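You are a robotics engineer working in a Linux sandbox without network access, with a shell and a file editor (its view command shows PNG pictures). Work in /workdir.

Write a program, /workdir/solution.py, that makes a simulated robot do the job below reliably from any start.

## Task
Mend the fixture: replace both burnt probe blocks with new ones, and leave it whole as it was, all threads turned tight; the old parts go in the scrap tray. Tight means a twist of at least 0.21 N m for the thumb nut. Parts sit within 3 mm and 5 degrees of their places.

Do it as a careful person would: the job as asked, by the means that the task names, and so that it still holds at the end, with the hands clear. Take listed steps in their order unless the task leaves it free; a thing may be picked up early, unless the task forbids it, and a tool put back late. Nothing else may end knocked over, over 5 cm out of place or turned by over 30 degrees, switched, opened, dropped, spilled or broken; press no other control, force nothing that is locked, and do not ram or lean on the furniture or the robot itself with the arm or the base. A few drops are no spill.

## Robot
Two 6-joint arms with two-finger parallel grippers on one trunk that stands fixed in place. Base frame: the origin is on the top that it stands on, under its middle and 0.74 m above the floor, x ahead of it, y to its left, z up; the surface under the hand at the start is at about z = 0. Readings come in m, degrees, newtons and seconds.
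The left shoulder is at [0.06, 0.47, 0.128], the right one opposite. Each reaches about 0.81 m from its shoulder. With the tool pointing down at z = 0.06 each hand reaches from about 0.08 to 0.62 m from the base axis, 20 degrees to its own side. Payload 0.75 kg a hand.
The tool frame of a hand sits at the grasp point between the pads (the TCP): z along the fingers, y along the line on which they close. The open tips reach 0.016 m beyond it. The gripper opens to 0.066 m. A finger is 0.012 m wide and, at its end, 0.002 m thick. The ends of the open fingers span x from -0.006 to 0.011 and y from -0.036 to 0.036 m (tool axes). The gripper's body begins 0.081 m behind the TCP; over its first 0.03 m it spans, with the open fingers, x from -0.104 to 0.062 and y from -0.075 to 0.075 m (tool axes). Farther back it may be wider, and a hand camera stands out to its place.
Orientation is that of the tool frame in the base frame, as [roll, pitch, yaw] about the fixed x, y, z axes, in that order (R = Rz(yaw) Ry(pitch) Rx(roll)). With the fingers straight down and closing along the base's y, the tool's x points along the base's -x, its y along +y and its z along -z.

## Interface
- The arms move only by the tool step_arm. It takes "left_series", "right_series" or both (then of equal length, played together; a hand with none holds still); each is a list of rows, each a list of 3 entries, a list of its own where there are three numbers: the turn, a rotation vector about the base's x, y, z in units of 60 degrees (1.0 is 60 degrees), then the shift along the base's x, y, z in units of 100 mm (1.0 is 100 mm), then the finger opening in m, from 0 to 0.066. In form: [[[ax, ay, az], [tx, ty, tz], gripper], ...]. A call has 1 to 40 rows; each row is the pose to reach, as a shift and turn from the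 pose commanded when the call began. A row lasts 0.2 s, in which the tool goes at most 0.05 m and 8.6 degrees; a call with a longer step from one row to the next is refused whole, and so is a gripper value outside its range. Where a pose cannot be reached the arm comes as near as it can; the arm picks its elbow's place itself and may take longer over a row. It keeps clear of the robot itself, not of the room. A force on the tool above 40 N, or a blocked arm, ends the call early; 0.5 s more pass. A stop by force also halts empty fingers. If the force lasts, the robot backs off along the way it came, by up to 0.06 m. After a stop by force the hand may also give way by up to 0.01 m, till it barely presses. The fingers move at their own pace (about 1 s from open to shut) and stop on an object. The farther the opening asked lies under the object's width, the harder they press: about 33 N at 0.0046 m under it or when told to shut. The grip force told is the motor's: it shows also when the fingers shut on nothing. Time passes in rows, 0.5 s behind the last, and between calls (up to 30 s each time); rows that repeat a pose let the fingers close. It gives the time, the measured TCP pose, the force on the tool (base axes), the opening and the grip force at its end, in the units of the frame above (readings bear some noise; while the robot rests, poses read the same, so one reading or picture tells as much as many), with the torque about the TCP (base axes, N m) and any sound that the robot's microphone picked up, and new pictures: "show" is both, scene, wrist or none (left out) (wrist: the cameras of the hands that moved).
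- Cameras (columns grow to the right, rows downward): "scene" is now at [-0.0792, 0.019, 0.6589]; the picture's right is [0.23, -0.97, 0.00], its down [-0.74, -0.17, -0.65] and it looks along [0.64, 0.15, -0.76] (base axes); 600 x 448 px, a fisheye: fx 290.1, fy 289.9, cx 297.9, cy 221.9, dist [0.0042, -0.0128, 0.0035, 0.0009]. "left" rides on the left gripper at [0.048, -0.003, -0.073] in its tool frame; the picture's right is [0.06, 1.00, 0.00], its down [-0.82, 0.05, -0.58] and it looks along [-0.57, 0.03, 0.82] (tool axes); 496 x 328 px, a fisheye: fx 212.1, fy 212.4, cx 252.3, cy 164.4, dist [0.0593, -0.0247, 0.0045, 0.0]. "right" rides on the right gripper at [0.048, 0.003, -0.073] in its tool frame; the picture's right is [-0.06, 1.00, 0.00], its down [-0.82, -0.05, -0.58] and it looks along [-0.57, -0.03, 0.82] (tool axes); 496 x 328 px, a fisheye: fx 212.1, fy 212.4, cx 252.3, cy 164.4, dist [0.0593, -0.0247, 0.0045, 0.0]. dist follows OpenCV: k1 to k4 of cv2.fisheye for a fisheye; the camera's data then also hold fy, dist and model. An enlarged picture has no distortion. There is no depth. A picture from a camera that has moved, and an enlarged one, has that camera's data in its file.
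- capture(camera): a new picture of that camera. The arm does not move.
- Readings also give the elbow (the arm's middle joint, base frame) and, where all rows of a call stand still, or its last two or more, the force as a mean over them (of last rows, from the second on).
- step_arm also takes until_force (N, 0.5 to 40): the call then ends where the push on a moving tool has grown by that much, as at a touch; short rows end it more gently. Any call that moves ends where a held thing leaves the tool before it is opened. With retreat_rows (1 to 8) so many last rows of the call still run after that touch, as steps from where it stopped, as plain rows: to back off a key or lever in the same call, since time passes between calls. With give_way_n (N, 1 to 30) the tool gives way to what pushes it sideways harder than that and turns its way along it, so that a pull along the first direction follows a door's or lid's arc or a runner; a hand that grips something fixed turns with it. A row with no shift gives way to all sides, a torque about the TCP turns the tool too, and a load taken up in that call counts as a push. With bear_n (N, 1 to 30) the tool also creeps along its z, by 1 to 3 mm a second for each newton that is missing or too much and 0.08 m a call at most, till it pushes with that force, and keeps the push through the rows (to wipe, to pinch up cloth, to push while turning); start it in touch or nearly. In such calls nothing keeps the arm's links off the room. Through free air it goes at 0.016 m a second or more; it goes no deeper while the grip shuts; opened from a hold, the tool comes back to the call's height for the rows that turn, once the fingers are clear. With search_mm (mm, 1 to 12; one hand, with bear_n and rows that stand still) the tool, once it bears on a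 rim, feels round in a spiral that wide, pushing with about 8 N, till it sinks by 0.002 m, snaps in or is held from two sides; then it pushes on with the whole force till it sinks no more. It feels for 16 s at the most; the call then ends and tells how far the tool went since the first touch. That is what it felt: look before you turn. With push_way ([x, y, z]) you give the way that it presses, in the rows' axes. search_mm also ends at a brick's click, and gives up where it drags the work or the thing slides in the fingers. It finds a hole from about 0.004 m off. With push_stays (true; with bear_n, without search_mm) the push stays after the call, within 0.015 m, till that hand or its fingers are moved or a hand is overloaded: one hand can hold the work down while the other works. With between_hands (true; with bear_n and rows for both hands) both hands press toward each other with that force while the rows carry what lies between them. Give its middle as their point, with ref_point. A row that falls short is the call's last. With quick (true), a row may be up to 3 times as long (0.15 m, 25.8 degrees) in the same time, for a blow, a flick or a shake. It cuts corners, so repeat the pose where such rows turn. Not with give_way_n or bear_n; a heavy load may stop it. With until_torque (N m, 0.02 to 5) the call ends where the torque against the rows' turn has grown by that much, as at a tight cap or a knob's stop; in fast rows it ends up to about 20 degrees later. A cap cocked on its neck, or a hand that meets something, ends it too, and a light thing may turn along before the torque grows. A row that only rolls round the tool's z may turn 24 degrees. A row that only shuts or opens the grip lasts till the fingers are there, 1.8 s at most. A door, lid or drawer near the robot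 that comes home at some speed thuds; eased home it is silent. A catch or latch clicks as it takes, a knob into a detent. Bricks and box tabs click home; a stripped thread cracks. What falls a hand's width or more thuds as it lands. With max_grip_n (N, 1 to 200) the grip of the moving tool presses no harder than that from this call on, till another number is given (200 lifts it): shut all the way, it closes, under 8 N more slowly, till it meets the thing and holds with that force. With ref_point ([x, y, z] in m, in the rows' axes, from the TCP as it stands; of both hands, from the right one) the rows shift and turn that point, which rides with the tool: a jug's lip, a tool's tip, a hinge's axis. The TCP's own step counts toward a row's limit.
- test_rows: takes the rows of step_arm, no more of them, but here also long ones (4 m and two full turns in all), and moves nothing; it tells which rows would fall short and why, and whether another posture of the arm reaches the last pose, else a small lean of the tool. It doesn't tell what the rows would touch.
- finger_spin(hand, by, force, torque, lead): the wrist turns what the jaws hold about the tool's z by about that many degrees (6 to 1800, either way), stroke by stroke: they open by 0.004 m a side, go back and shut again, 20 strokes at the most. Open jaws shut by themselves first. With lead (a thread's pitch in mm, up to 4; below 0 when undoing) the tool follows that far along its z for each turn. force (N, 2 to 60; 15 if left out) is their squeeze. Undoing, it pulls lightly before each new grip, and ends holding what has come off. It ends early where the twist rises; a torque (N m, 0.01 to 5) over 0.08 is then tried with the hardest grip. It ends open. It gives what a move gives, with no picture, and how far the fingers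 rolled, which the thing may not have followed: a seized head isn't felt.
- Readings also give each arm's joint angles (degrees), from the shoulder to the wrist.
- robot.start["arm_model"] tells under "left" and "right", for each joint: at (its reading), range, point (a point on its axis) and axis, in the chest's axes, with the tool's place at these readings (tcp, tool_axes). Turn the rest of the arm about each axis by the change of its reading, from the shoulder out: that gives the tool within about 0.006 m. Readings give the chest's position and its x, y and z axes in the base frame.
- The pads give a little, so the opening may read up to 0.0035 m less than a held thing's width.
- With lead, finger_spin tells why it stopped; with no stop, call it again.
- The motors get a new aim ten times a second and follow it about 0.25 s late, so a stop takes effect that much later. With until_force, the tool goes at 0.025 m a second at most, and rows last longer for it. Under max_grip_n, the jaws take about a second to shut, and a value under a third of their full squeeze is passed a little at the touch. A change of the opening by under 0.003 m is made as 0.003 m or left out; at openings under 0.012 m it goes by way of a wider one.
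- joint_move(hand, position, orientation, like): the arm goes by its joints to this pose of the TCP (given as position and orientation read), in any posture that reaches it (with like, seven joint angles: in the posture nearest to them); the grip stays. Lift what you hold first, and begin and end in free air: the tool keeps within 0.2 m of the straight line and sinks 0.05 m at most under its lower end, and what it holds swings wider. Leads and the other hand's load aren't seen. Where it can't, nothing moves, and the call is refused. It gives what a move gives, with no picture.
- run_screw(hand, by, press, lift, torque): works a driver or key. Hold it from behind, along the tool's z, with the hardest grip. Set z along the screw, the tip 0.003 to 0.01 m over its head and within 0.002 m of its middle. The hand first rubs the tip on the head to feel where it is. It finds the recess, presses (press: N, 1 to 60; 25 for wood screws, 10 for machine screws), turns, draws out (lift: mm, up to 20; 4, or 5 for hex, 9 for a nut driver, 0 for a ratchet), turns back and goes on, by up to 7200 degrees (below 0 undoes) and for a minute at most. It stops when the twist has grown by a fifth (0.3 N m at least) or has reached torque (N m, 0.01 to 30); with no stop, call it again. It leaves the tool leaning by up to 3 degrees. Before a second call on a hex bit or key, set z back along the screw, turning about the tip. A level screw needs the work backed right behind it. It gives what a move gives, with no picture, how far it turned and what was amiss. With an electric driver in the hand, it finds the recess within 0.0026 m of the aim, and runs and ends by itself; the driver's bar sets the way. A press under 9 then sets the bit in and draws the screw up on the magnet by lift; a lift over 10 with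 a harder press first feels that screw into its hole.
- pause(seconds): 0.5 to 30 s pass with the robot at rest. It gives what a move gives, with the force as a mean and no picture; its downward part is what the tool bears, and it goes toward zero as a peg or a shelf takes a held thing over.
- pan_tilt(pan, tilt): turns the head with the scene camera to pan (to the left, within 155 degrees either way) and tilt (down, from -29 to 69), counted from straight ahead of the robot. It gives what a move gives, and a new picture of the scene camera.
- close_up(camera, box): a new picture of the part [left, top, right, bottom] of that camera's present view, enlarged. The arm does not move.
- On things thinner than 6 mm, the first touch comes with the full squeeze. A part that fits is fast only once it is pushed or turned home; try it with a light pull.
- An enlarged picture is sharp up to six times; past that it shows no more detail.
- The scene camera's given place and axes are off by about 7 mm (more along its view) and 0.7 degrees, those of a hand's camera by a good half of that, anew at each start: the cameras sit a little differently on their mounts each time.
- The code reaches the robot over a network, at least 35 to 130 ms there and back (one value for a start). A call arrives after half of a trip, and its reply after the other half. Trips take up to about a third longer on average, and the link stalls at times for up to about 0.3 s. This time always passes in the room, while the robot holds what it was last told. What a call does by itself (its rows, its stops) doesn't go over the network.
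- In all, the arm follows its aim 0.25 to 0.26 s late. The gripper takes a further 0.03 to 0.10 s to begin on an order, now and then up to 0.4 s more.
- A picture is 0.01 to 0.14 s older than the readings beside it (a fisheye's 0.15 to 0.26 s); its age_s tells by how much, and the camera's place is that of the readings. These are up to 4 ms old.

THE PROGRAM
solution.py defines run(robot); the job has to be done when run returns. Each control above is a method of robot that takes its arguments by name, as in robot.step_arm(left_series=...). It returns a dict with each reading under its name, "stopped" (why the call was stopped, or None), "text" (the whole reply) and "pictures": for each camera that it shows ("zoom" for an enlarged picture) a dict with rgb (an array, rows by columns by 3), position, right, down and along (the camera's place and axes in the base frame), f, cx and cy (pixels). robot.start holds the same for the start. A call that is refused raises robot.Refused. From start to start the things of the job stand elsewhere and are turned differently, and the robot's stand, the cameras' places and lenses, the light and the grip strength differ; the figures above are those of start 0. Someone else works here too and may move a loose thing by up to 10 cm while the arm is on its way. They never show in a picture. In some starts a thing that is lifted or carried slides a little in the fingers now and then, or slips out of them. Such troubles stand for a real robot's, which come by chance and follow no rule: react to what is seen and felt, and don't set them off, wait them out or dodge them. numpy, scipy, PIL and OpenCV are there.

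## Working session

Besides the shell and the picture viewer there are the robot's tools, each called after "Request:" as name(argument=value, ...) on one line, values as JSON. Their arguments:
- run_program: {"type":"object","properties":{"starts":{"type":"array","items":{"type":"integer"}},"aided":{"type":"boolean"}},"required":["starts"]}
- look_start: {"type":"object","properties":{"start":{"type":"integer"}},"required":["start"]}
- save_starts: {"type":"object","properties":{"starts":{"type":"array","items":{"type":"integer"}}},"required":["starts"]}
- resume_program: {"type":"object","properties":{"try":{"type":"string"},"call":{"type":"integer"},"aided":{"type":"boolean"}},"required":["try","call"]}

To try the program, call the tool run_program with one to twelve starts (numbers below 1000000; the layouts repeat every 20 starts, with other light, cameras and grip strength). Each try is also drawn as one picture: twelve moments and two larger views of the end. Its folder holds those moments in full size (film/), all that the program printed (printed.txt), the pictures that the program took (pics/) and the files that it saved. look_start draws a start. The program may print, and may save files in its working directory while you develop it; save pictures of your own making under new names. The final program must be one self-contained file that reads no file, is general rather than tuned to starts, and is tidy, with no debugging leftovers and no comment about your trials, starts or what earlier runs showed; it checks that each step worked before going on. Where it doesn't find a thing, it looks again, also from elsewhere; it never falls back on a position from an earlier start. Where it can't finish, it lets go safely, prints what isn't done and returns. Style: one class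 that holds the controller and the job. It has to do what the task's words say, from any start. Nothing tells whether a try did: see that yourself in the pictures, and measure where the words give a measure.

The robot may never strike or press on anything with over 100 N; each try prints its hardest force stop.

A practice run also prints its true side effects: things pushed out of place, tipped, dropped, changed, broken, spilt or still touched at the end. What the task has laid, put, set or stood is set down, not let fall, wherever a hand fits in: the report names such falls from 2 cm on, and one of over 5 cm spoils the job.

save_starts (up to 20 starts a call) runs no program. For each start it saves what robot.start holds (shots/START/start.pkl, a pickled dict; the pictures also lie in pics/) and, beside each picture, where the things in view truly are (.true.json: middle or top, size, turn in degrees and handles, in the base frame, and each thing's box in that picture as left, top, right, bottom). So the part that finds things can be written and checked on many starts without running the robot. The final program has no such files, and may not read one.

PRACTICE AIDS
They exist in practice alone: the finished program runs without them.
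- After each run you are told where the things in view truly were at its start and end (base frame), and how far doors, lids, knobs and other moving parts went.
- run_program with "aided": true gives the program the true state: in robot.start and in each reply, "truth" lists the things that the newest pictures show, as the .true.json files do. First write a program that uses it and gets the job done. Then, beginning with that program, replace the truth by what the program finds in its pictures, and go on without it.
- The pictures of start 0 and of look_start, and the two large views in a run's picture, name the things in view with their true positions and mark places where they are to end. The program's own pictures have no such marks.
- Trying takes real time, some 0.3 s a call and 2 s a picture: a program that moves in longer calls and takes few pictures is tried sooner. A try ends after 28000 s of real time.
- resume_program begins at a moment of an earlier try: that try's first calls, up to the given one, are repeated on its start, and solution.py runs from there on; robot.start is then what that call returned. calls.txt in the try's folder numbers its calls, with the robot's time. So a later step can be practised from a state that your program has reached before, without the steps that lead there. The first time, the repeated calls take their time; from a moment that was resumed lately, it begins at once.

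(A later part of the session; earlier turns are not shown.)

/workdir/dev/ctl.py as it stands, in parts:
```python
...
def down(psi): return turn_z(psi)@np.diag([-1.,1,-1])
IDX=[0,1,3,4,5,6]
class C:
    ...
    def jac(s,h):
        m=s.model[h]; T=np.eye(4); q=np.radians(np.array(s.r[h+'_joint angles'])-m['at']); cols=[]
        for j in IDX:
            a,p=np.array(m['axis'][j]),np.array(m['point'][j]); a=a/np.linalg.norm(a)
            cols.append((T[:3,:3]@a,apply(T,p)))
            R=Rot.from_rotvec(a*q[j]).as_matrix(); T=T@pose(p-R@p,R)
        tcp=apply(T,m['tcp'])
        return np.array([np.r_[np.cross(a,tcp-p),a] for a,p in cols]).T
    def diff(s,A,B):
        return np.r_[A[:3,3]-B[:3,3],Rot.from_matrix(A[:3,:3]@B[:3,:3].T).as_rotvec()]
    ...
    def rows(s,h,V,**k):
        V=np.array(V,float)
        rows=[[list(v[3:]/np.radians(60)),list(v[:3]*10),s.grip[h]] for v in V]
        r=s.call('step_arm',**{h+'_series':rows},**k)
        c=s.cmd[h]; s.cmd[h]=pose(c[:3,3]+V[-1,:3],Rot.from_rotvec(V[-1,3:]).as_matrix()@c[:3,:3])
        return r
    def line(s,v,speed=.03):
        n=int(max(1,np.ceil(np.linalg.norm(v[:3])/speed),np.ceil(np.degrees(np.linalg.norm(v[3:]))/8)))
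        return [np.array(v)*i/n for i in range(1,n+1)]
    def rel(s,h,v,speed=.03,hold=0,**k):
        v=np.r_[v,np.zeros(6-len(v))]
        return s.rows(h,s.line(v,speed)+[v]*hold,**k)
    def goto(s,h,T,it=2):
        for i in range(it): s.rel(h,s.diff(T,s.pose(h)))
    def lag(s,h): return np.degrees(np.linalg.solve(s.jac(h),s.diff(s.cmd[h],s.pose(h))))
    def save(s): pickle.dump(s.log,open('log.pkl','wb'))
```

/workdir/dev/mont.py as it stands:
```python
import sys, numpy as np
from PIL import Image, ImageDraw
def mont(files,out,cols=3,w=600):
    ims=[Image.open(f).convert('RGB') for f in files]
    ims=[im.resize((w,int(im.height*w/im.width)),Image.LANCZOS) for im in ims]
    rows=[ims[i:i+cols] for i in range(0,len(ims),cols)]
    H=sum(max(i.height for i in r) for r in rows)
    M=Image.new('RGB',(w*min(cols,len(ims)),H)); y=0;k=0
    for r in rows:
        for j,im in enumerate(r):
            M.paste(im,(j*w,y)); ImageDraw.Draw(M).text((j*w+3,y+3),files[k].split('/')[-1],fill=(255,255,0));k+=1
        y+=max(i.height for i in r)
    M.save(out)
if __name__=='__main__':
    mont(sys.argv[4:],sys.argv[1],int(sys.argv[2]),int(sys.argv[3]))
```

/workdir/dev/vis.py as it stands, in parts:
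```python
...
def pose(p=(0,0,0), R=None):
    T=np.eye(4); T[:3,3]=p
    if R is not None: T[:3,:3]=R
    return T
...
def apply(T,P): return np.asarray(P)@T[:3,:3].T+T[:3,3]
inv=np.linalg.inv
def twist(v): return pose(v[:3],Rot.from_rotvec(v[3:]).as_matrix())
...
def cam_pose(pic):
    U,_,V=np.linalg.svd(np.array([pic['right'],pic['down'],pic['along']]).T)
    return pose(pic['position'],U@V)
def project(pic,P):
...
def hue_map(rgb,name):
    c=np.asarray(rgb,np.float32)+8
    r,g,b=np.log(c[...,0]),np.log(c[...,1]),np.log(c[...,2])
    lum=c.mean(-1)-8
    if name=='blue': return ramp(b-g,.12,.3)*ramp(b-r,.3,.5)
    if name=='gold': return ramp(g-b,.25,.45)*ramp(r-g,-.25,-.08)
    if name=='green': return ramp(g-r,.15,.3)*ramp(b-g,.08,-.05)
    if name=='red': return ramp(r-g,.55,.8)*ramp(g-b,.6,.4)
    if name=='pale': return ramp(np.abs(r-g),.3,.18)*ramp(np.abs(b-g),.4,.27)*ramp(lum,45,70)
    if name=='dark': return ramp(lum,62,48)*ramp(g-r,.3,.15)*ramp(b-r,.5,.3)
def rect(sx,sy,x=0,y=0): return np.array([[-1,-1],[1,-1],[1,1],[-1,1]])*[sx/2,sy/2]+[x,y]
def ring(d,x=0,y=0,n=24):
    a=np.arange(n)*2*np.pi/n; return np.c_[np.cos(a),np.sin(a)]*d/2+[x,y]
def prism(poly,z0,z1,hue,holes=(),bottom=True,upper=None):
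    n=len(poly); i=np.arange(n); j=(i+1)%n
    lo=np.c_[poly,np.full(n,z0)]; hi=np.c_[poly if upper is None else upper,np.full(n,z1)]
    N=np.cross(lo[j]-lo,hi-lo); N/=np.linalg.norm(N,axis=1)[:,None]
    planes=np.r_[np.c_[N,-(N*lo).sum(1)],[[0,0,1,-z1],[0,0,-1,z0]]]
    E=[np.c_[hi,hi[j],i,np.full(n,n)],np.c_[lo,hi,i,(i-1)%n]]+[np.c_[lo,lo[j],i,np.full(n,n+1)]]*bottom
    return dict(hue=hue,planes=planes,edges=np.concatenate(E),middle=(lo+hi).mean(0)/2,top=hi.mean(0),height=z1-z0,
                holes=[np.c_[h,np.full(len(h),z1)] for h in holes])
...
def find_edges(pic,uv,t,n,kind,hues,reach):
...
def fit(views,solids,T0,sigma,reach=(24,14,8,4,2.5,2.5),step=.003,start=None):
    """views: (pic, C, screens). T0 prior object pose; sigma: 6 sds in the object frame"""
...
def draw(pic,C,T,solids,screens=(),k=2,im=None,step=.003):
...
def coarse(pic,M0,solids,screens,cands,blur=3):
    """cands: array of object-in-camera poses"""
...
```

```bash
cd /workdir; cat > tmp.py <<'EOF'
import sys; sys.path.insert(0,'dev')
from vis import *
import pickle
from PIL import Image
from scipy.optimize import least_squares
np.set_printoptions(precision=2,suppress=True,linewidth=170)
out=pickle.load(open('dev/fing.pkl','rb'))
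ZC=-.008
def fingers(w,p):
    xa,xb,y0,t,xa2,xb2,y2,t2=p; S=[]
    for sg in(-1,1):
        mk=lambda xa,xb,y0,y1: rect(xa-xb,y1-y0,(xa+xb)/2,sg*(w/2+(y0+y1)/2))
        S.append(prism(mk(xa2,xb2,y2,t2),ZC,.016,'dark',bottom=False,upper=mk(xa,xb,y0,t)))
    return S
p=np.array([.008,-.001,0,.0012,.014,-.008,.001,.011])
keys=list(out); Xs={k:out[k][0].copy() for k in keys}
Xs[0,'right'][2,3]-=.0025
for k in keys:
    best=None
    for dz in np.arange(-.009,.0091,.0015):
        X=pose([0,0,dz])@out[k][0]; sc=0
        for pic,w,box in out[k][1]:
            if w>.02 and box[1]>0: sc+=coarse(pic,inv(X),fingers(w,p),[],inv(X)[None],3)[0]
        if best is None or sc>best[0]: best=(sc,X)
    Xs[k]=best[1]
for reach in (14,10,6,4,3,2.5):
    D=[]
    for i,k in enumerate(keys):
        for pic,w,box in out[k][1]:
            if w<.02: continue
            S=fingers(w,p)
            for j,s in enumerate(S):
                eye=Xs[k][:3,3]; E=s['edges']; fa=s['planes']@np.r_[eye,1]
                for ei in np.where((fa[E[:,6].astype(int)]>0)!=(fa[E[:,7].astype(int)]>0))[0]:
                    a,b=E[ei,:3],E[ei,3:6]; n_=max(1,int(np.linalg.norm(b-a)/.001)); ts=(np.arange(n_)+.5)/n_
                    P=a+np.outer(ts,b-a); Mi=inv(Xs[k]); uv=project(pic,apply(Mi,P)); t=uv[-1]-uv[0] if n_>1 else project(pic,apply(Mi,b))-uv[0]
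                    t=t/np.linalg.norm(t); n=np.array([-t[1],t[0]]); n*=-np.sign((project(pic,apply(Mi,s['middle']))-uv[0])@n)
                    ok=(uv>5).all(1)&(uv<490).all(1)
                    if not ok.any(): continue
                    uv=uv[ok]; m=len(uv)
                    d,sc=find_edges(pic,uv,np.tile(t,(m,1)),np.tile(n,(m,1)),np.ones(m),np.array(['dark']*m),reach*(1 if box[1]>0 else .6))
                    D.append((i,pic,w,j,ei,ts[ok],n,uv@n+d,np.sqrt(sc)))
    def res(v):
        pp=v[:8]; e=[]; cache={}
        Xi=[inv(pose(v[8+6*i:11+6*i])@out[k][0]@twist(np.r_[0,0,0,v[11+6*i:14+6*i]])) for i,k in enumerate(keys)]
        for i,pic,w,j,ei,ts,n,o,sc in D:
            if w not in cache: cache[w]=fingers(w,pp)
            E=cache[w][j]['edges'][ei]
            e.append((project(pic,apply(Xi[i],E[:3]+np.outer(ts,E[3:6]-E[:3])))@n-o)*sc)
        return np.concatenate(e+[(v[8:].reshape(-1,6)/[.0004,.0004,.004,.002,.002,.002]).ravel()*2,(pp-p)/.002])
    if reach==14: v=np.r_[p,np.ravel([np.r_[(Xs[k]-out[k][0])[:3,3],0,0,0] for k in keys])]
    r=least_squares(res,v,loss='cauchy',f_scale=max(reach/4,1),x_scale=.001,max_nfev=8); v=r.x; p=v[:8]
    for i,k in enumerate(keys): Xs[k]=pose(v[8+6*i:11+6*i])@out[k][0]@twist(np.r_[0,0,0,v[11+6*i:14+6*i]])
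    print(reach,p*1000,np.median(np.abs(r.fun)))
for i,k in enumerate(keys): print(k,v[8+6*i:11+6*i]*1000,np.degrees(v[11+6*i:14+6*i]),(Xs[k]-out[k][2])[:3,3]*1000)
pickle.dump((p,Xs),open('dev/fing2.pkl','wb'))
ims=[]
for k in ((0,'right'),(11,'left'),(17,'right')):
    z=[x for x in out[k][1] if x[2][1]>0][:2]
    ims.append(np.vstack([draw(pic,Xs[k],np.eye(4),fingers(w,p),k=1,step=.001) for pic,w,box in z]))
Image.fromarray(np.hstack(ims)).save('pics/m.png')
EOF
time python3 tmp.py
```

```text
14 [ 8.24 -1.4  -0.1   1.26 13.23 -9.51  2.03 12.14] 0.18398807281802157
10 [ 8.36 -1.42 -0.07  1.28 13.16 -9.5   2.09 12.26] 0.14786800128675553
6 [ 8.46 -1.39 -0.09  1.46 13.3  -9.58  2.11 12.08] 0.10558968275167607
4 [ 8.59 -1.35 -0.12  1.43 13.38 -9.81  2.2  12.09] 0.0824159371771074
3 [ 8.58 -1.36 -0.12  1.43 13.38 -9.82  2.2  12.08] 0.07830637499640307
2.5 [ 8.57 -1.36 -0.12  1.43 13.39 -9.83  2.2  12.07] 0.07740104649971602
(0, 'left') [ 0.02 -0.81  2.34] [-0.01  0.44 -0.44] [ 2.71 -0.77  2.05]
(0, 'right') [0.38 0.09 0.33] [0.03 0.08 0.42] [ 0.94 -1.99 -5.63]
(3, 'left') [-0.12 -0.11 -1.05] [-0.02  0.01  0.06] [ 4.53 -4.67 -6.17]
(3, 'right') [0.06 0.16 1.5 ] [ 0.    0.   -0.31] [-5.59 -1.08  1.77]
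(11, 'left') [ 0.08 -0.14  3.  ] [ 0.02 -0.    0.13] [2.19 1.29 5.32]
(11, 'right') [-0.22  0.49 -0.83] [-0.01 -0.31  0.26] [-0.27  2.34 -1.87]
(17, 'left') [-0.27 -0.86  0.77] [-0.01  0.34 -0.16] [-0.08  1.28 -1.42]
(17, 'right') [ 0.67 -0.17  5.65] [ 0.01  0.   -0.91] [-3.59 -5.13 10.17]
real	0m32.772s
user	0m36.457s
sys	0m0.843s
```

View /workdir/pics/m.png

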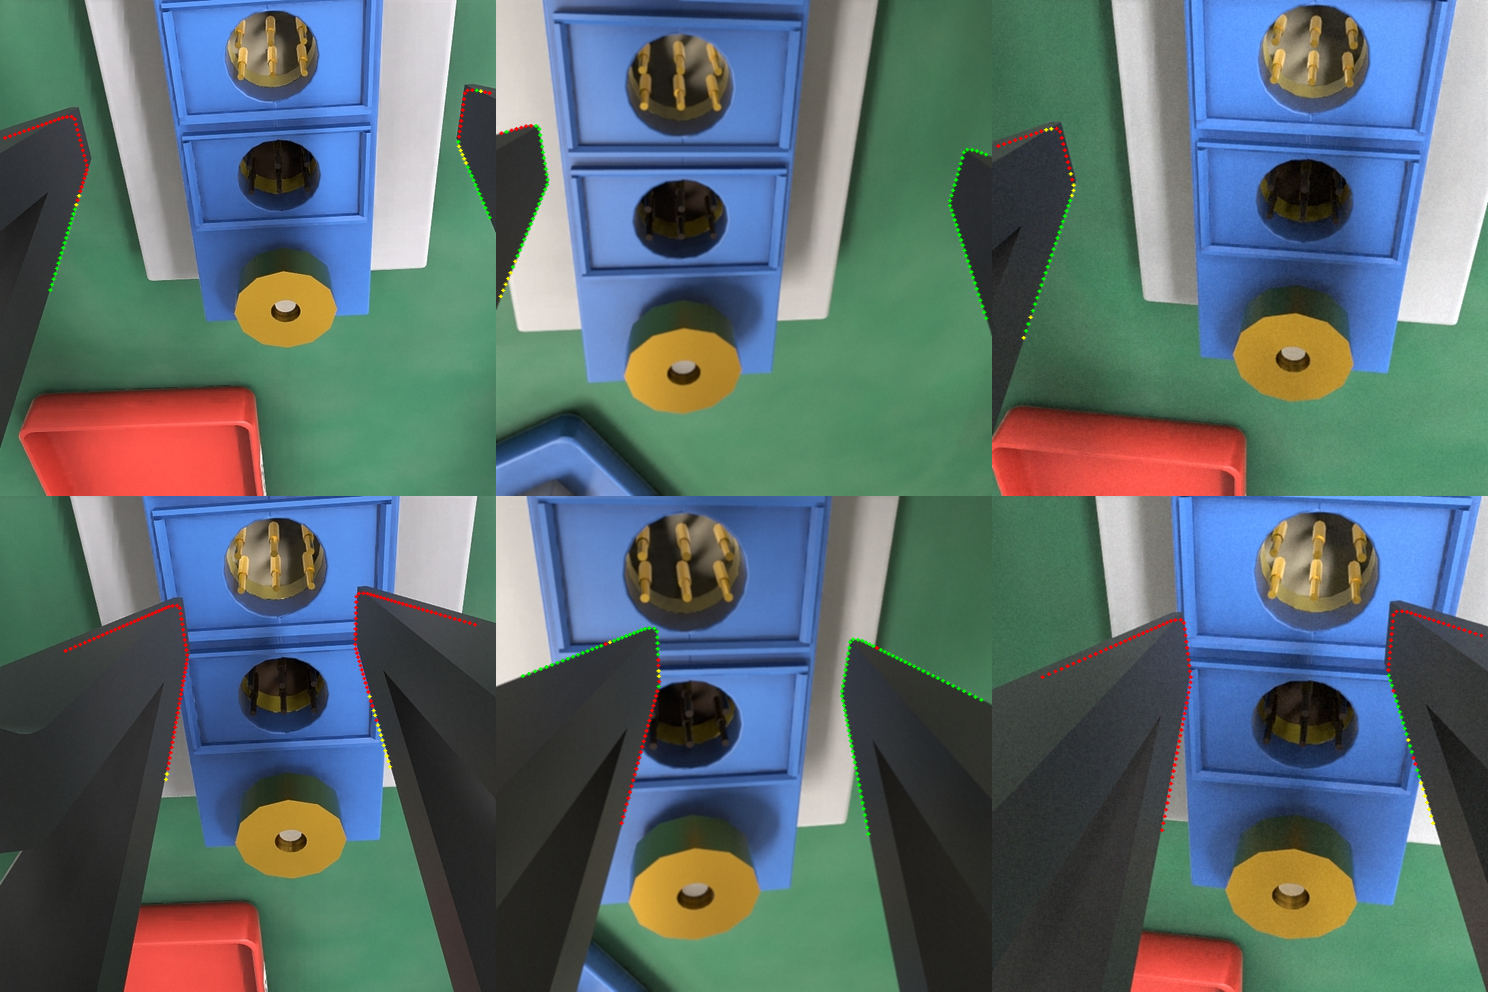

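```bash
cd /workdir; cat > tmp2.py <<'EOF'
import sys; sys.path.insert(0,'dev')
from vis import *
import pickle
from scipy.optimize import least_squares
np.set_printoptions(precision=2,suppress=True,linewidth=170)
out=pickle.load(open('dev/fing.pkl','rb'))
g=np.radians(np.stack(np.meshgrid(np.arange(-14,15,2),np.arange(-14,15,2),np.arange(-9,10,3)),-1).reshape(-1,3))
RR=np.tile(np.eye(4),(len(g),1,1)); RR[:,:3,:3]=Rot.from_rotvec(g).as_matrix()
def model(m):
    bx,by,bz,hd,nd,nh,nz,pz=m
    return [prism(rect(bx,by),0,bz,'pale'),prism(rect(.05,.176),.049,.057,'gold'),prism(rect(.054,.176),.057,pz,'blue',[ring(hd,0,y) for y in(-.034,0,.034)])]+[prism(ring(nd,0,y),.067,nz,'gold',[ring(nh,0,y,8)],False) for y in (-.07,.07)]
m0=np.array([.11,.2,.029,.023,.0305,.0088,.083,.067]); S=model(m0)
for (st,h),(X,f,X0) in out.items():
    F=pose([.175,-.1,0] if st==0 else [.225,0,0]); D=[]
    for pic,w,box in f:
        if box[1]>0 or w<.06: continue
        C=cam_pose(pic); cands=RR@inv(C)@F; sc=coarse(pic,inv(C)@F,S,[],cands,4)
        T,q=fit([(pic,C,[])],S,F,[.02]*3+[.1]*3,start=C@cands[sc.argmax()])
        pic,Ci,P,n,o,sc=q['data'][0]; k=(np.abs(q['e'])<1.5)&(sc>.2)
        D.append((pic,Ci@T,P[k],n[k],o[k]))
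    def res(v):
        e=[]
        for i,(pic,M,P,n,o) in enumerate(D):
            p2=dict(pic,f=pic['f']*(1+v[0]),cx=pic['cx']+v[1]*1000,cy=pic['cy']+v[2]*1000)
            Pc=apply(M@twist(v[8+6*i:14+6*i]),P+(P[:,2:]<.03)*(P*[v[4],v[5],v[6]])); r2=(Pc[:,0]**2+Pc[:,1]**2)/Pc[:,2]**2
            Pc[:,:2]*=(1+v[3]*r2)[:,None]
            e.append((project(p2,Pc)*n).sum(1)-o-v[7]*100)
        return np.concatenate(e)
    v=np.zeros(8+6*len(D)); r=least_squares(res,v,loss='soft_l1',f_scale=.3,x_scale=.001)
    print(st,h,pic['f'],pic['cx'],'f%',r.x[0]*100,'c',r.x[1:3]*1000,'k',r.x[3].round(4),'base',(1+r.x[4:7])*[110,200,29],'bias',(r.x[7]*100).round(2),res(v).std().round(3),r.fun.std().round(3))
EOF
python3 tmp2.py
```

```text
0 left 231.5 258.7 f% 0.265492959072606 c [-0.86 -0.42] k 0.0042 base [109.72 199.69  29.95] bias 0.06 0.355 0.321
0 right 231.5 258.7 f% 0.4714886693519896 c [-0.45  0.52] k 0.0007 base [110.04 199.98  29.33] bias 0.14 0.335 0.311
3 left 231.5 258.7 f% 0.44683520413234284 c [-0.54 -0.07] k 0.0034 base [109.53 199.41  29.95] bias 0.18 0.34 0.313
3 right 231.5 258.7 f% -0.42495534143408237 c [-0.25 -0.83] k 0.0041 base [110.77 200.94  29.14] bias -0.05 0.465 0.39
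11 left 231.5 258.7 f% 0.6252046678655822 c [-0.72  0.8 ] k 0.0011 base [110.17 200.17  29.34] bias 0.04 0.421 0.387
11 right 231.5 258.7 f% 0.39147708304475387 c [-0.25  0.31] k 0.002 base [110.19 200.15  29.32] bias 0.11 0.346 0.315
17 left 231.5 258.7 f% 0.6278867626095416 c [-0.57  0.97] k 0.0015 base [109.5  199.34  29.86] bias 0.21 0.335 0.304
17 right 231.5 258.7 f% 1.1905133074520802 c [0.05 2.32] k 0.0027 base [110.24 200.07  28.91] bias 0.12 0.37 0.325
```

```bash
cd /workdir; python3 - <<'EOF'
s=open('tmp.py').read()
a=s.index("p=np.array([.008"); b=s.index("for reach in")
s=s[:a]+'''p=np.array([8.57,-1.36,-0.12,1.43,13.39,-9.83,2.2,12.07])/1000
keys=list(out); Xs={}
g=np.stack(np.meshgrid(*[np.arange(-.012,.0121,.001)]*3),-1).reshape(-1,3)
for k in keys:
    X0=out[k][2]; cands=np.tile(inv(X0),(len(g),1,1)); cands[:,:3,3]-=g@X0[:3,:3]
    sc=sum(coarse(pic,inv(X0),fingers(w,p),[],cands,3) for pic,w,box in out[k][1] if w>.02 and box[1]>0)
    Xs[k]=inv(cands[sc.argmax()]); print(k,g[sc.argmax()]*1000,sc.max(),(out[k][0]-X0)[:3,3]*1000)
    out[k]=(pose(out[k][0][:3,3],X0[:3,:3]),out[k][1],X0)
'''+s[b:]
s=s.replace("(14,10,6,4,3,2.5)","(14,8,4,2.5)").replace("[.0004,.0004,.004,.002,.002,.002]","[.0005,.0005,.004,.004,.004,.004]")
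open('tmp.py','w').write(s)
EOF
time python3 tmp.py
```

```text
(0, 'left') [3. 0. 2.] 0.7387502 [ 2.69  0.04 -0.29]
(0, 'right') [ 5. -1. 11.] 0.4088629 [ 0.56 -2.08 -5.96]
(3, 'left') [ 4. -6. -5.] 0.943122 [ 4.65 -4.55 -5.12]
(3, 'right') [-6. -1.  2.] 1.2218124 [-5.65 -1.25  0.27]
(11, 'left') [2. 1. 6.] 1.0388938 [2.11 1.44 2.32]
(11, 'right') [ 0.  2. -2.] 1.314012 [-0.04  1.85 -1.04]
(17, 'left') [ 0.  1. -1.] 1.1089709 [ 0.19  2.13 -2.19]
(17, 'right') [12.  3.  6.] 0.40310574 [-4.26 -4.96  4.51]
14 [  8.66  -1.14  -0.04   0.82  13.53 -10.14   2.44  12.13] 0.1785986903291341
8 [  8.69  -1.16  -0.09   1.22  13.54 -10.01   2.32  12.05] 0.11066105824103285
4 [ 8.82 -1.15 -0.14  1.38 13.55 -9.66  2.19 12.16] 0.07590499302896217
2.5 [ 8.87 -1.12 -0.16  1.34 13.55 -9.69  2.2  12.23] 0.0699231741950661
(0, 'left') [ 0.27 -0.7   2.52] [ 0.02  0.33 -0.48] [ 2.96 -0.65  2.22]
(0, 'right') [ 3.69  0.57 18.91] [0.02 0.01 0.21] [ 4.26 -1.51 12.95]
(3, 'left') [-0.   -0.54 -0.87] [ 0.01 -0.31 -0.22] [ 4.64 -5.09 -5.98]
(3, 'right') [-0.01  0.26  1.53] [-0.03  0.06 -0.2 ] [-5.66 -0.99  1.8 ]
(11, 'left') [ 0.09 -0.29  3.02] [ 0.01 -0.03  0.  ] [2.19 1.15 5.34]
(11, 'right') [-0.18  0.5  -0.74] [-0.06 -0.3   0.25] [-0.23  2.36 -1.78]
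(17, 'left') [-0.11 -0.86  0.91] [ 0.04  0.01 -0.42] [ 0.08  1.28 -1.28]
(17, 'right') [17.44  8.21  0.23] [-0.02  0.05 -1.22] [13.18  3.25  4.75]
real	0m20.165s
user	0m23.408s
sys	0m0.153s
```

View /workdir/pics/m.png

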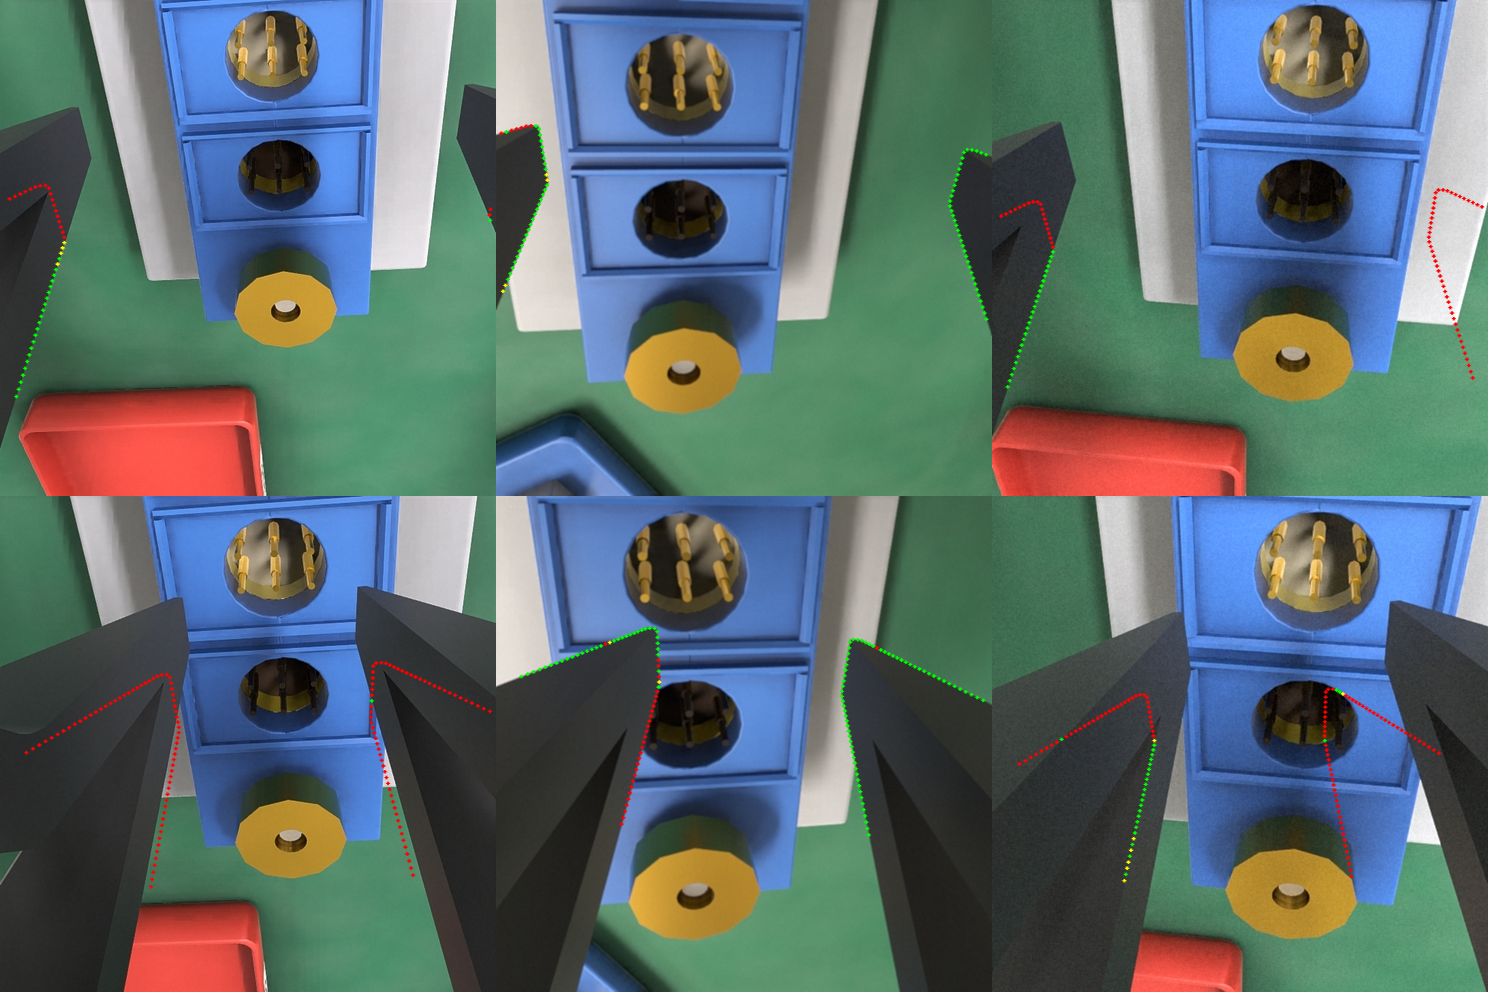

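```bash
cd /workdir; sed -i "s/return ramp(lum,62,48)\*ramp(g-r,.3,.15)\*ramp(b-r,.5,.3)/return ramp(lum,115,90)*ramp(g-r,.33,.2)*ramp(b-r,.5,.35)/" dev/vis.py; time python3 tmp.py
```

```text
(0, 'left') [3. 0. 2.] 1.5772886 [ 2.69  0.04 -0.29]
(0, 'right') [ 1. -2. -8.] 1.5071299 [ 0.56 -2.08 -5.96]
(3, 'left') [ 4. -6. -5.] 1.2140337 [ 4.65 -4.55 -5.12]
(3, 'right') [-6. -1.  2.] 1.381939 [-5.65 -1.25  0.27]
(11, 'left') [2. 1. 5.] 1.49471 [2.11 1.44 2.32]
(11, 'right') [ 0.  2. -3.] 1.4854394 [-0.04  1.85 -1.04]
(17, 'left') [ 0.  1. -1.] 1.5130408 [ 0.19  2.13 -2.19]
(17, 'right') [-3. -5.  7.] 1.1876934 [-4.26 -4.96  4.51]
14 [ 8.68 -1.28 -0.19  1.48 13.44 -9.79  2.18 12.16] 0.12967122828618677
8 [ 8.7  -1.29 -0.16  1.44 13.43 -9.81  2.21 12.2 ] 0.11453553695263921
4 [ 8.72 -1.27 -0.15  1.46 13.43 -9.85  2.23 12.24] 0.10855130163807625
2.5 [ 8.72 -1.27 -0.15  1.46 13.43 -9.85  2.23 12.25] 0.1074191346343985
(0, 'left') [ 0.11 -1.12  2.58] [ 0.02  0.56 -0.48] [ 2.8  -1.08  2.28]
(0, 'right') [ 0.07  0.32 -1.8 ] [0.16 0.1  0.04] [ 0.63 -1.76 -7.76]
(3, 'left') [-0.08 -0.59 -0.87] [-0.01 -0.3  -0.22] [ 4.57 -5.14 -5.99]
(3, 'right') [0.02 0.24 1.56] [-0.14  0.07 -0.18] [-5.62 -1.01  1.83]
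(11, 'left') [ 0.02 -0.36  2.99] [-0.01  0.   -0.01] [2.12 1.07 5.31]
(11, 'right') [-0.21  0.59 -0.72] [-0.13 -0.34  0.27] [-0.25  2.44 -1.76]
(17, 'left') [-0.22 -0.9   0.89] [ 0.03  0.03 -0.42] [-0.03  1.23 -1.3 ]
(17, 'right') [ 0.31 -0.13  3.63] [ 0.4  -0.08 -0.42] [-3.95 -5.08  8.14]
real	0m17.081s
user	0m19.364s
sys	0m0.204s
```

```bash
cd /workdir
cat > solution.py <<'EOF'
import sys; sys.path.insert(0,'/workdir/dev')
from ctl import *
np.set_printoptions(precision=2,suppress=True,linewidth=150)
def run(robot):
    c=C(robot); rng=np.random.default_rng(0)
    c.goto('left',pose([.25,.4,.25],down(0)),1)
    h='right'; data=[]
    for P in ([.25,.0,.14],[.2,-.15,.14]):
        c.goto(h,pose(P,down(90)))
        J=c.jac(h); tot=np.zeros(6)
        for i in range(70):
            if i%7==0: sg=rng.choice([-1,1],6); sg=np.where(np.abs(tot)>np.radians(1.2),-np.sign(tot),sg)
            dq=np.radians(np.array([.15,.4,.4,.25,.3,.2])*rng.uniform(0,2,6)*sg); tot+=dq
            c.rel(h,J@dq); data.append((J,c.cmd[h],c.pose(h),c.r[h+'_joint angles'],c.r[h+'_wrist_force'],c.r[h+'_wrist_torque']))
        for name,D,amps in (('A',[.25,.8,-.6,.4,.4,.3],np.linspace(2.5,.3,16)),('B',[.25,.8,.6,.4,-.4,.3],np.linspace(2.5,.3,16)),('C',[.25,.8,-.6,.4,.4,.3],np.linspace(1.8,.5,30)),('D',[.25,.8,-.6,.4,.4,.3],np.linspace(1.5,.5,10))):
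            E=[]
            for i in range(8):
                v=np.r_[rng.normal(0,.002,3),0,0,0]; w=c.jac(h)@np.radians(D)
                c.rows(h,[v+a*w*(-1)**k for k,a in enumerate(amps)]+[v]); E.append(np.r_[c.diff(c.pose(h),c.cmd[h])[:3]*1000,c.lag(h)])
            print(name,w[:3]*1000,np.mean(E,0),np.std(E,0))
    pickle.dump(data,open('data.pkl','wb'))
EOF
```

```text
(no output)
```

Request:
run_program(starts=[3])

```text
start 3: the program crashed; ended at 93 s after 82 calls; force stops 0; side effects: none; picture: runs/005_start3/film.png
truly, at the start (base frame, m): probe block middle [0.219, -0.233, 0.023], turned -122.0 degrees; probe block middle [0.225, 0.0, 0.049], turned -90.0 degrees; probe block middle [0.187, -0.284, 0.023], turned -122.0 degrees; guide plate middle [0.225, 0.0, 0.053], turned -90.0 degrees; nest plate middle [0.225, 0.0, 0.063], turned -90.0 degrees; thumb nut middle [0.225, 0.07, 0.075], turned -90.0 degrees; thumb nut middle [0.225, -0.07, 0.075], turned -90.0 degrees; burnt probe block middle [0.225, 0.034, 0.049], turned -90.0 degrees; burnt probe block middle [0.225, -0.034, 0.049], turned -90.0 degrees; scrap tray inside top [0.305, 0.27, 0.004], turned -90.0 degrees; leaflet middle [0.515, -0.091, 0.133], turned -100.0 degrees; scrap tray middle [0.305, 0.27, 0.013], turned -90.0 degrees; block tray middle [0.203, -0.259, 0.008], turned -122.0 degrees
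truly, at the end (base frame, m): probe block middle [0.219, -0.233, 0.023], turned -122.0 degrees; probe block middle [0.225, 0.0, 0.049], turned -90.0 degrees; probe block middle [0.187, -0.284, 0.023], turned -122.0 degrees; guide plate middle [0.225, 0.0, 0.053], turned -90.0 degrees; nest plate middle [0.225, 0.0, 0.063], turned -90.0 degrees; thumb nut middle [0.225, 0.07, 0.075], turned -90.0 degrees; thumb nut middle [0.225, -0.07, 0.075], turned -90.0 degrees; burnt probe block middle [0.225, 0.034, 0.049], turned -90.0 degrees; burnt probe block middle [0.225, -0.034, 0.049], turned -90.0 degrees; scrap tray inside top [0.305, 0.27, 0.004], turned -90.0 degrees; scrap tray middle [0.305, 0.27, 0.013], turned -90.0 degrees; block tray middle [0.203, -0.259, 0.008], turned -122.0 degrees; leaflet middle [0.515, -0.091, 0.133], turned -100.0 degrees
A [-3.05  2.15 -3.92] [-0.75 -1.99 -8.12  0.3  -0.68 -0.42 -0.77 -0.18  0.15] [0.51 0.42 0.82 0.04 0.1  0.13 0.08 0.13 0.07]
Traceback (most recent call last):
  File "solution.py", line 19, in run
    c.rows(h,[v+a*w*(-1)**k for k,a in enumerate(amps)]+[v]); E.append(np.r_[c.diff(c.pose(h),c.cmd[h])[:3]*1000,c.lag(h)])
    ~~~~~~^^^^^^^^^^^^^^^^^^^^^^^^^^^^^^^^^^^^^^^^^^^^^^^^^^
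  File "/workdir/dev/ctl.py", line 30, in rows
    r=s.call('step_arm',**{h+'_series':rows},**k)
  File "/workdir/dev/ctl.py", line 23, in call
    r=getattr(s.robot,name)(**k)
Refused: row 2 steps farther than a row can; nothing moved
```

```bash
cd /workdir; python3 -c "import matplotlib" ; cat > dev/plot.py <<'EOF'
import numpy as np, cv2
def panel(series,w=600,h=250,title='',xy=False):
    im=np.full((h,w,3),255,np.uint8); cols=[(200,0,0),(0,0,220),(0,150,0),(0,0,0),(200,0,200)]
    S=[np.asarray(s,float) if xy else np.c_[np.arange(len(s)),s] for s in series]
    A=np.vstack(S); lo,hi=A.min(0),A.max(0)+1e-9
    f=lambda p:(int(30+(p[0]-lo[0])/(hi[0]-lo[0])*(w-40)),int(h-15-(p[1]-lo[1])/(hi[1]-lo[1])*(h-35)))
    cv2.line(im,f((lo[0],0)),f((hi[0],0)),(200,200,200))
    for s,c in zip(S,cols):
        for i,p in enumerate(s):
            cv2.circle(im,f(p),2,c,-1)
            if i and not xy: cv2.line(im,f(s[i-1]),f(p),c,1,cv2.LINE_AA)
    cv2.putText(im,f'{title} x[{lo[0]:.2f},{hi[0]:.2f}] y[{lo[1]:.2f},{hi[1]:.2f}]',(5,14),0,.45,(0,0,0),1,cv2.LINE_AA)
    return im
EOF
cat > tmp.py <<'EOF'
import sys,glob; sys.path.insert(0,'dev')
from ctl import *
from plot import *
from PIL import Image
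data=pickle.load(open(sorted(glob.glob('runs/*/data.pkl'))[-1],'rb'))
cols=[]
for seg in (data[:70],data[70:]):
    J=seg[0][0]; d=lambda A,B:np.r_[A[:3,3]-B[:3,3],Rot.from_matrix(A[:3,:3]@B[:3,:3].T).as_rotvec()]
    qc=np.array([np.degrees(np.linalg.solve((x[0]),d(x[1],seg[0][1]))) for x in seg])
    qr=np.array([np.array(x[3])[IDX]-np.array(seg[0][3])[IDX] for x in seg])
    cols.append(np.vstack([panel([qc[:,j],qr[:,j]],650,190,f'j{j+1}') for j in range(6)]))
Image.fromarray(np.hstack(cols)).save('pics/m.png')
EOF
python3 tmp.py
```

```text
Traceback (most recent call last):
  File "<string>", line 1, in <module>
    import matplotlib
ModuleNotFoundError: No module named 'matplotlib'
Traceback (most recent call last):
  File "/workdir/tmp.py", line 5, in <module>
    data=pickle.load(open(sorted(glob.glob('runs/*/data.pkl'))[-1],'rb'))
                          ~~~~~~~~~~~~~~~~~~~~~~~~~~~~~~~~~~~~^^^^
IndexError: list index out of range
```

View /workdir/pics/m.png

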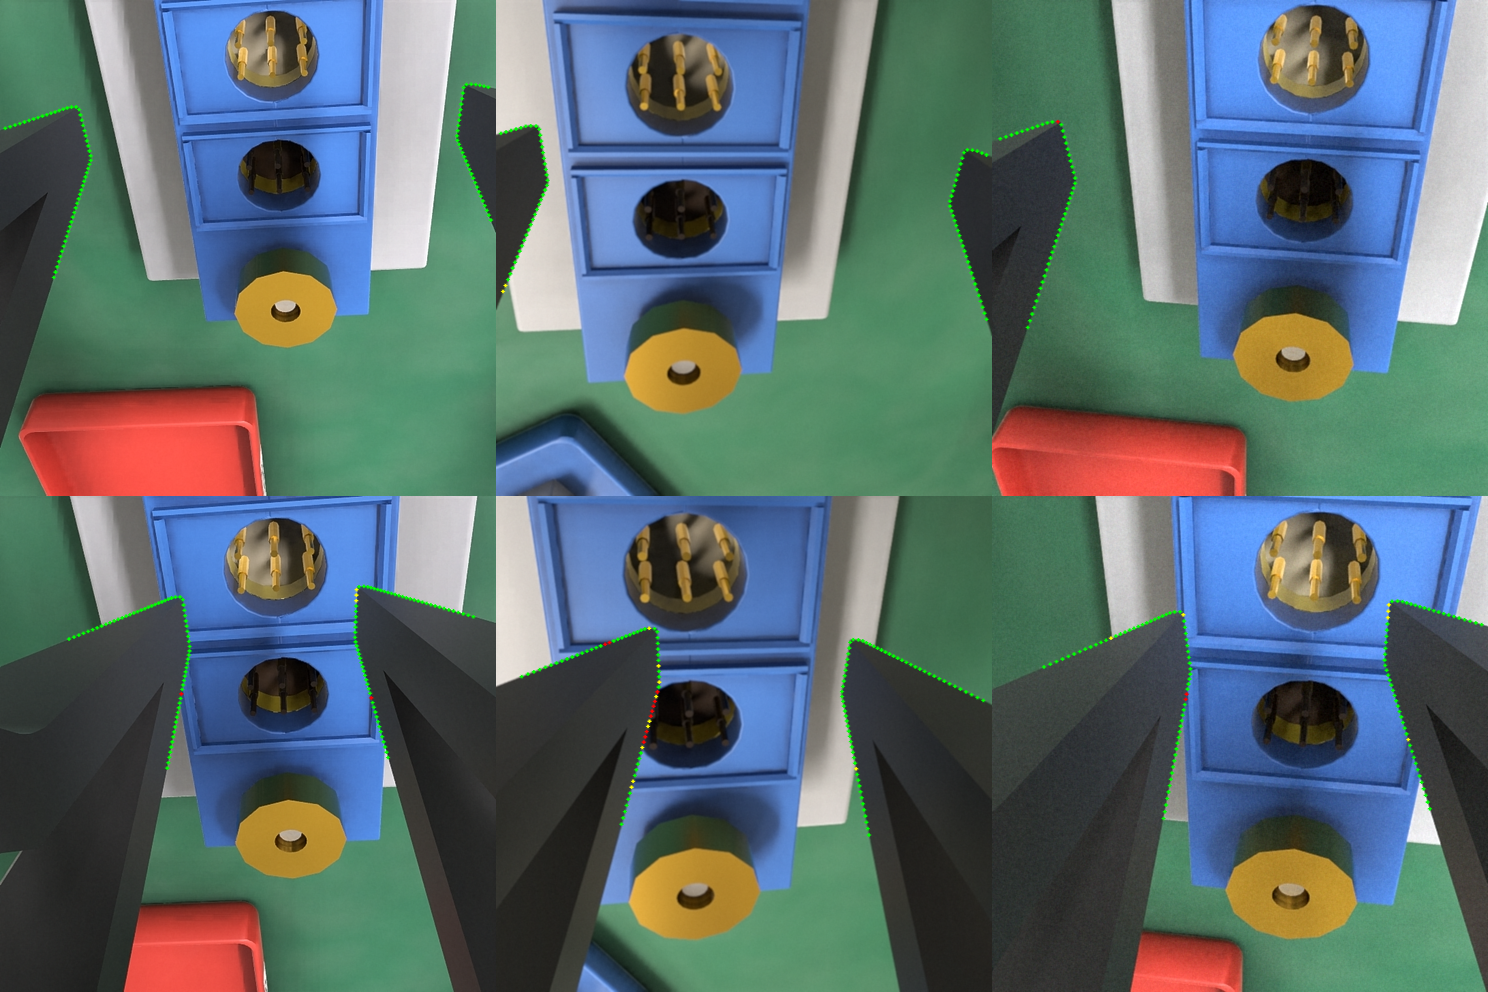

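```bash
cd /workdir; sed -i "s/('B',\[.25,.8,.6,.4,-.4,.3\]/('B',[.25,.8,-.6,-.4,.4,.3]/" solution.py
```

```text
(no output)
```

Request:
run_program(starts=[3])

```text
start 3: the program ran to its end; ended at 399 s after 209 calls; force stops 0; side effects: none; picture: runs/006_start3/film.png
truly, at the start (base frame, m): probe block middle [0.219, -0.233, 0.023], turned -122.0 degrees; probe block middle [0.225, 0.0, 0.049], turned -90.0 degrees; probe block middle [0.187, -0.284, 0.023], turned -122.0 degrees; guide plate middle [0.225, 0.0, 0.053], turned -90.0 degrees; nest plate middle [0.225, 0.0, 0.063], turned -90.0 degrees; thumb nut middle [0.225, 0.07, 0.075], turned -90.0 degrees; thumb nut middle [0.225, -0.07, 0.075], turned -90.0 degrees; burnt probe block middle [0.225, 0.034, 0.049], turned -90.0 degrees; burnt probe block middle [0.225, -0.034, 0.049], turned -90.0 degrees; scrap tray inside top [0.305, 0.27, 0.004], turned -90.0 degrees; leaflet middle [0.515, -0.091, 0.133], turned -100.0 degrees; scrap tray middle [0.305, 0.27, 0.013], turned -90.0 degrees; block tray middle [0.203, -0.259, 0.008], turned -122.0 degrees
truly, at the end (base frame, m): probe block middle [0.219, -0.233, 0.023], turned -122.0 degrees; probe block middle [0.225, 0.0, 0.049], turned -90.0 degrees; probe block middle [0.187, -0.284, 0.023], turned -122.0 degrees; guide plate middle [0.225, 0.0, 0.053], turned -90.0 degrees; nest plate middle [0.225, 0.0, 0.063], turned -90.0 degrees; thumb nut middle [0.225, 0.07, 0.075], turned -90.0 degrees; thumb nut middle [0.225, -0.07, 0.075], turned -90.0 degrees; burnt probe block middle [0.225, 0.034, 0.049], turned -90.0 degrees; burnt probe block middle [0.225, -0.034, 0.049], turned -90.0 degrees; scrap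 tray inside top [0.305, 0.27, 0.004], turned -90.0 degrees; block tray middle [0.203, -0.259, 0.008], turned -122.0 degrees; scrap tray middle [0.305, 0.27, 0.013], turned -90.0 degrees; leaflet middle [0.515, -0.091, 0.133], turned -100.0 degrees
A [-3.05  2.14 -3.92] [-0.68 -1.87 -8.28  0.31 -0.74 -0.35 -0.77 -0.22  0.15] [0.39 0.45 1.1  0.03 0.11 0.07 0.06 0.16 0.1 ]
B [-0.42  1.18 -3.91] [-1.08 -1.64 -8.82  0.27 -0.81 -0.35 -0.82 -0.18  0.22] [0.3  0.46 0.62 0.03 0.1  0.13 0.07 0.1  0.04]
C [-3.    2.18 -3.84] [-1.2  -2.   -7.28  0.27 -0.57 -0.46 -0.81 -0.14  0.16] [0.34 0.36 1.17 0.03 0.16 0.1  0.05 0.06 0.08]
D [-3.02  2.18 -3.83] [-1.12 -1.5  -7.54  0.26 -0.65 -0.37 -0.81 -0.14  0.27] [0.37 0.65 1.95 0.05 0.27 0.12 0.06 0.08 0.08]
A [-1.78  2.73 -1.67] [-1.23 -2.39 -1.44  0.44 -0.05 -0.26 -0.8  -0.38  0.64] [0.32 0.42 0.2  0.05 0.07 0.07 0.07 0.05 0.07]
B [ 0.66  1.6  -1.62] [-1.57 -2.87 -1.42  0.43  0.04 -0.36 -0.8  -0.39  0.66] [0.37 0.32 0.19 0.08 0.04 0.07 0.06 0.05 0.07]
C [-1.57  2.82 -1.47] [-1.11 -2.45 -0.87  0.48  0.02 -0.23 -0.76 -0.43  0.64] [0.17 0.16 0.25 0.04 0.02 0.05 0.05 0.05 0.07]
D [-1.39  2.89 -1.37] [-1.02 -2.27 -0.9   0.54 -0.06 -0.14 -0.81 -0.51  0.8 ] [0.35 0.48 0.43 0.05 0.09 0.11 0.05 0.07 0.06]
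```

```bash
cd /workdir; python3 tmp.py
```

```text
(no output)
```

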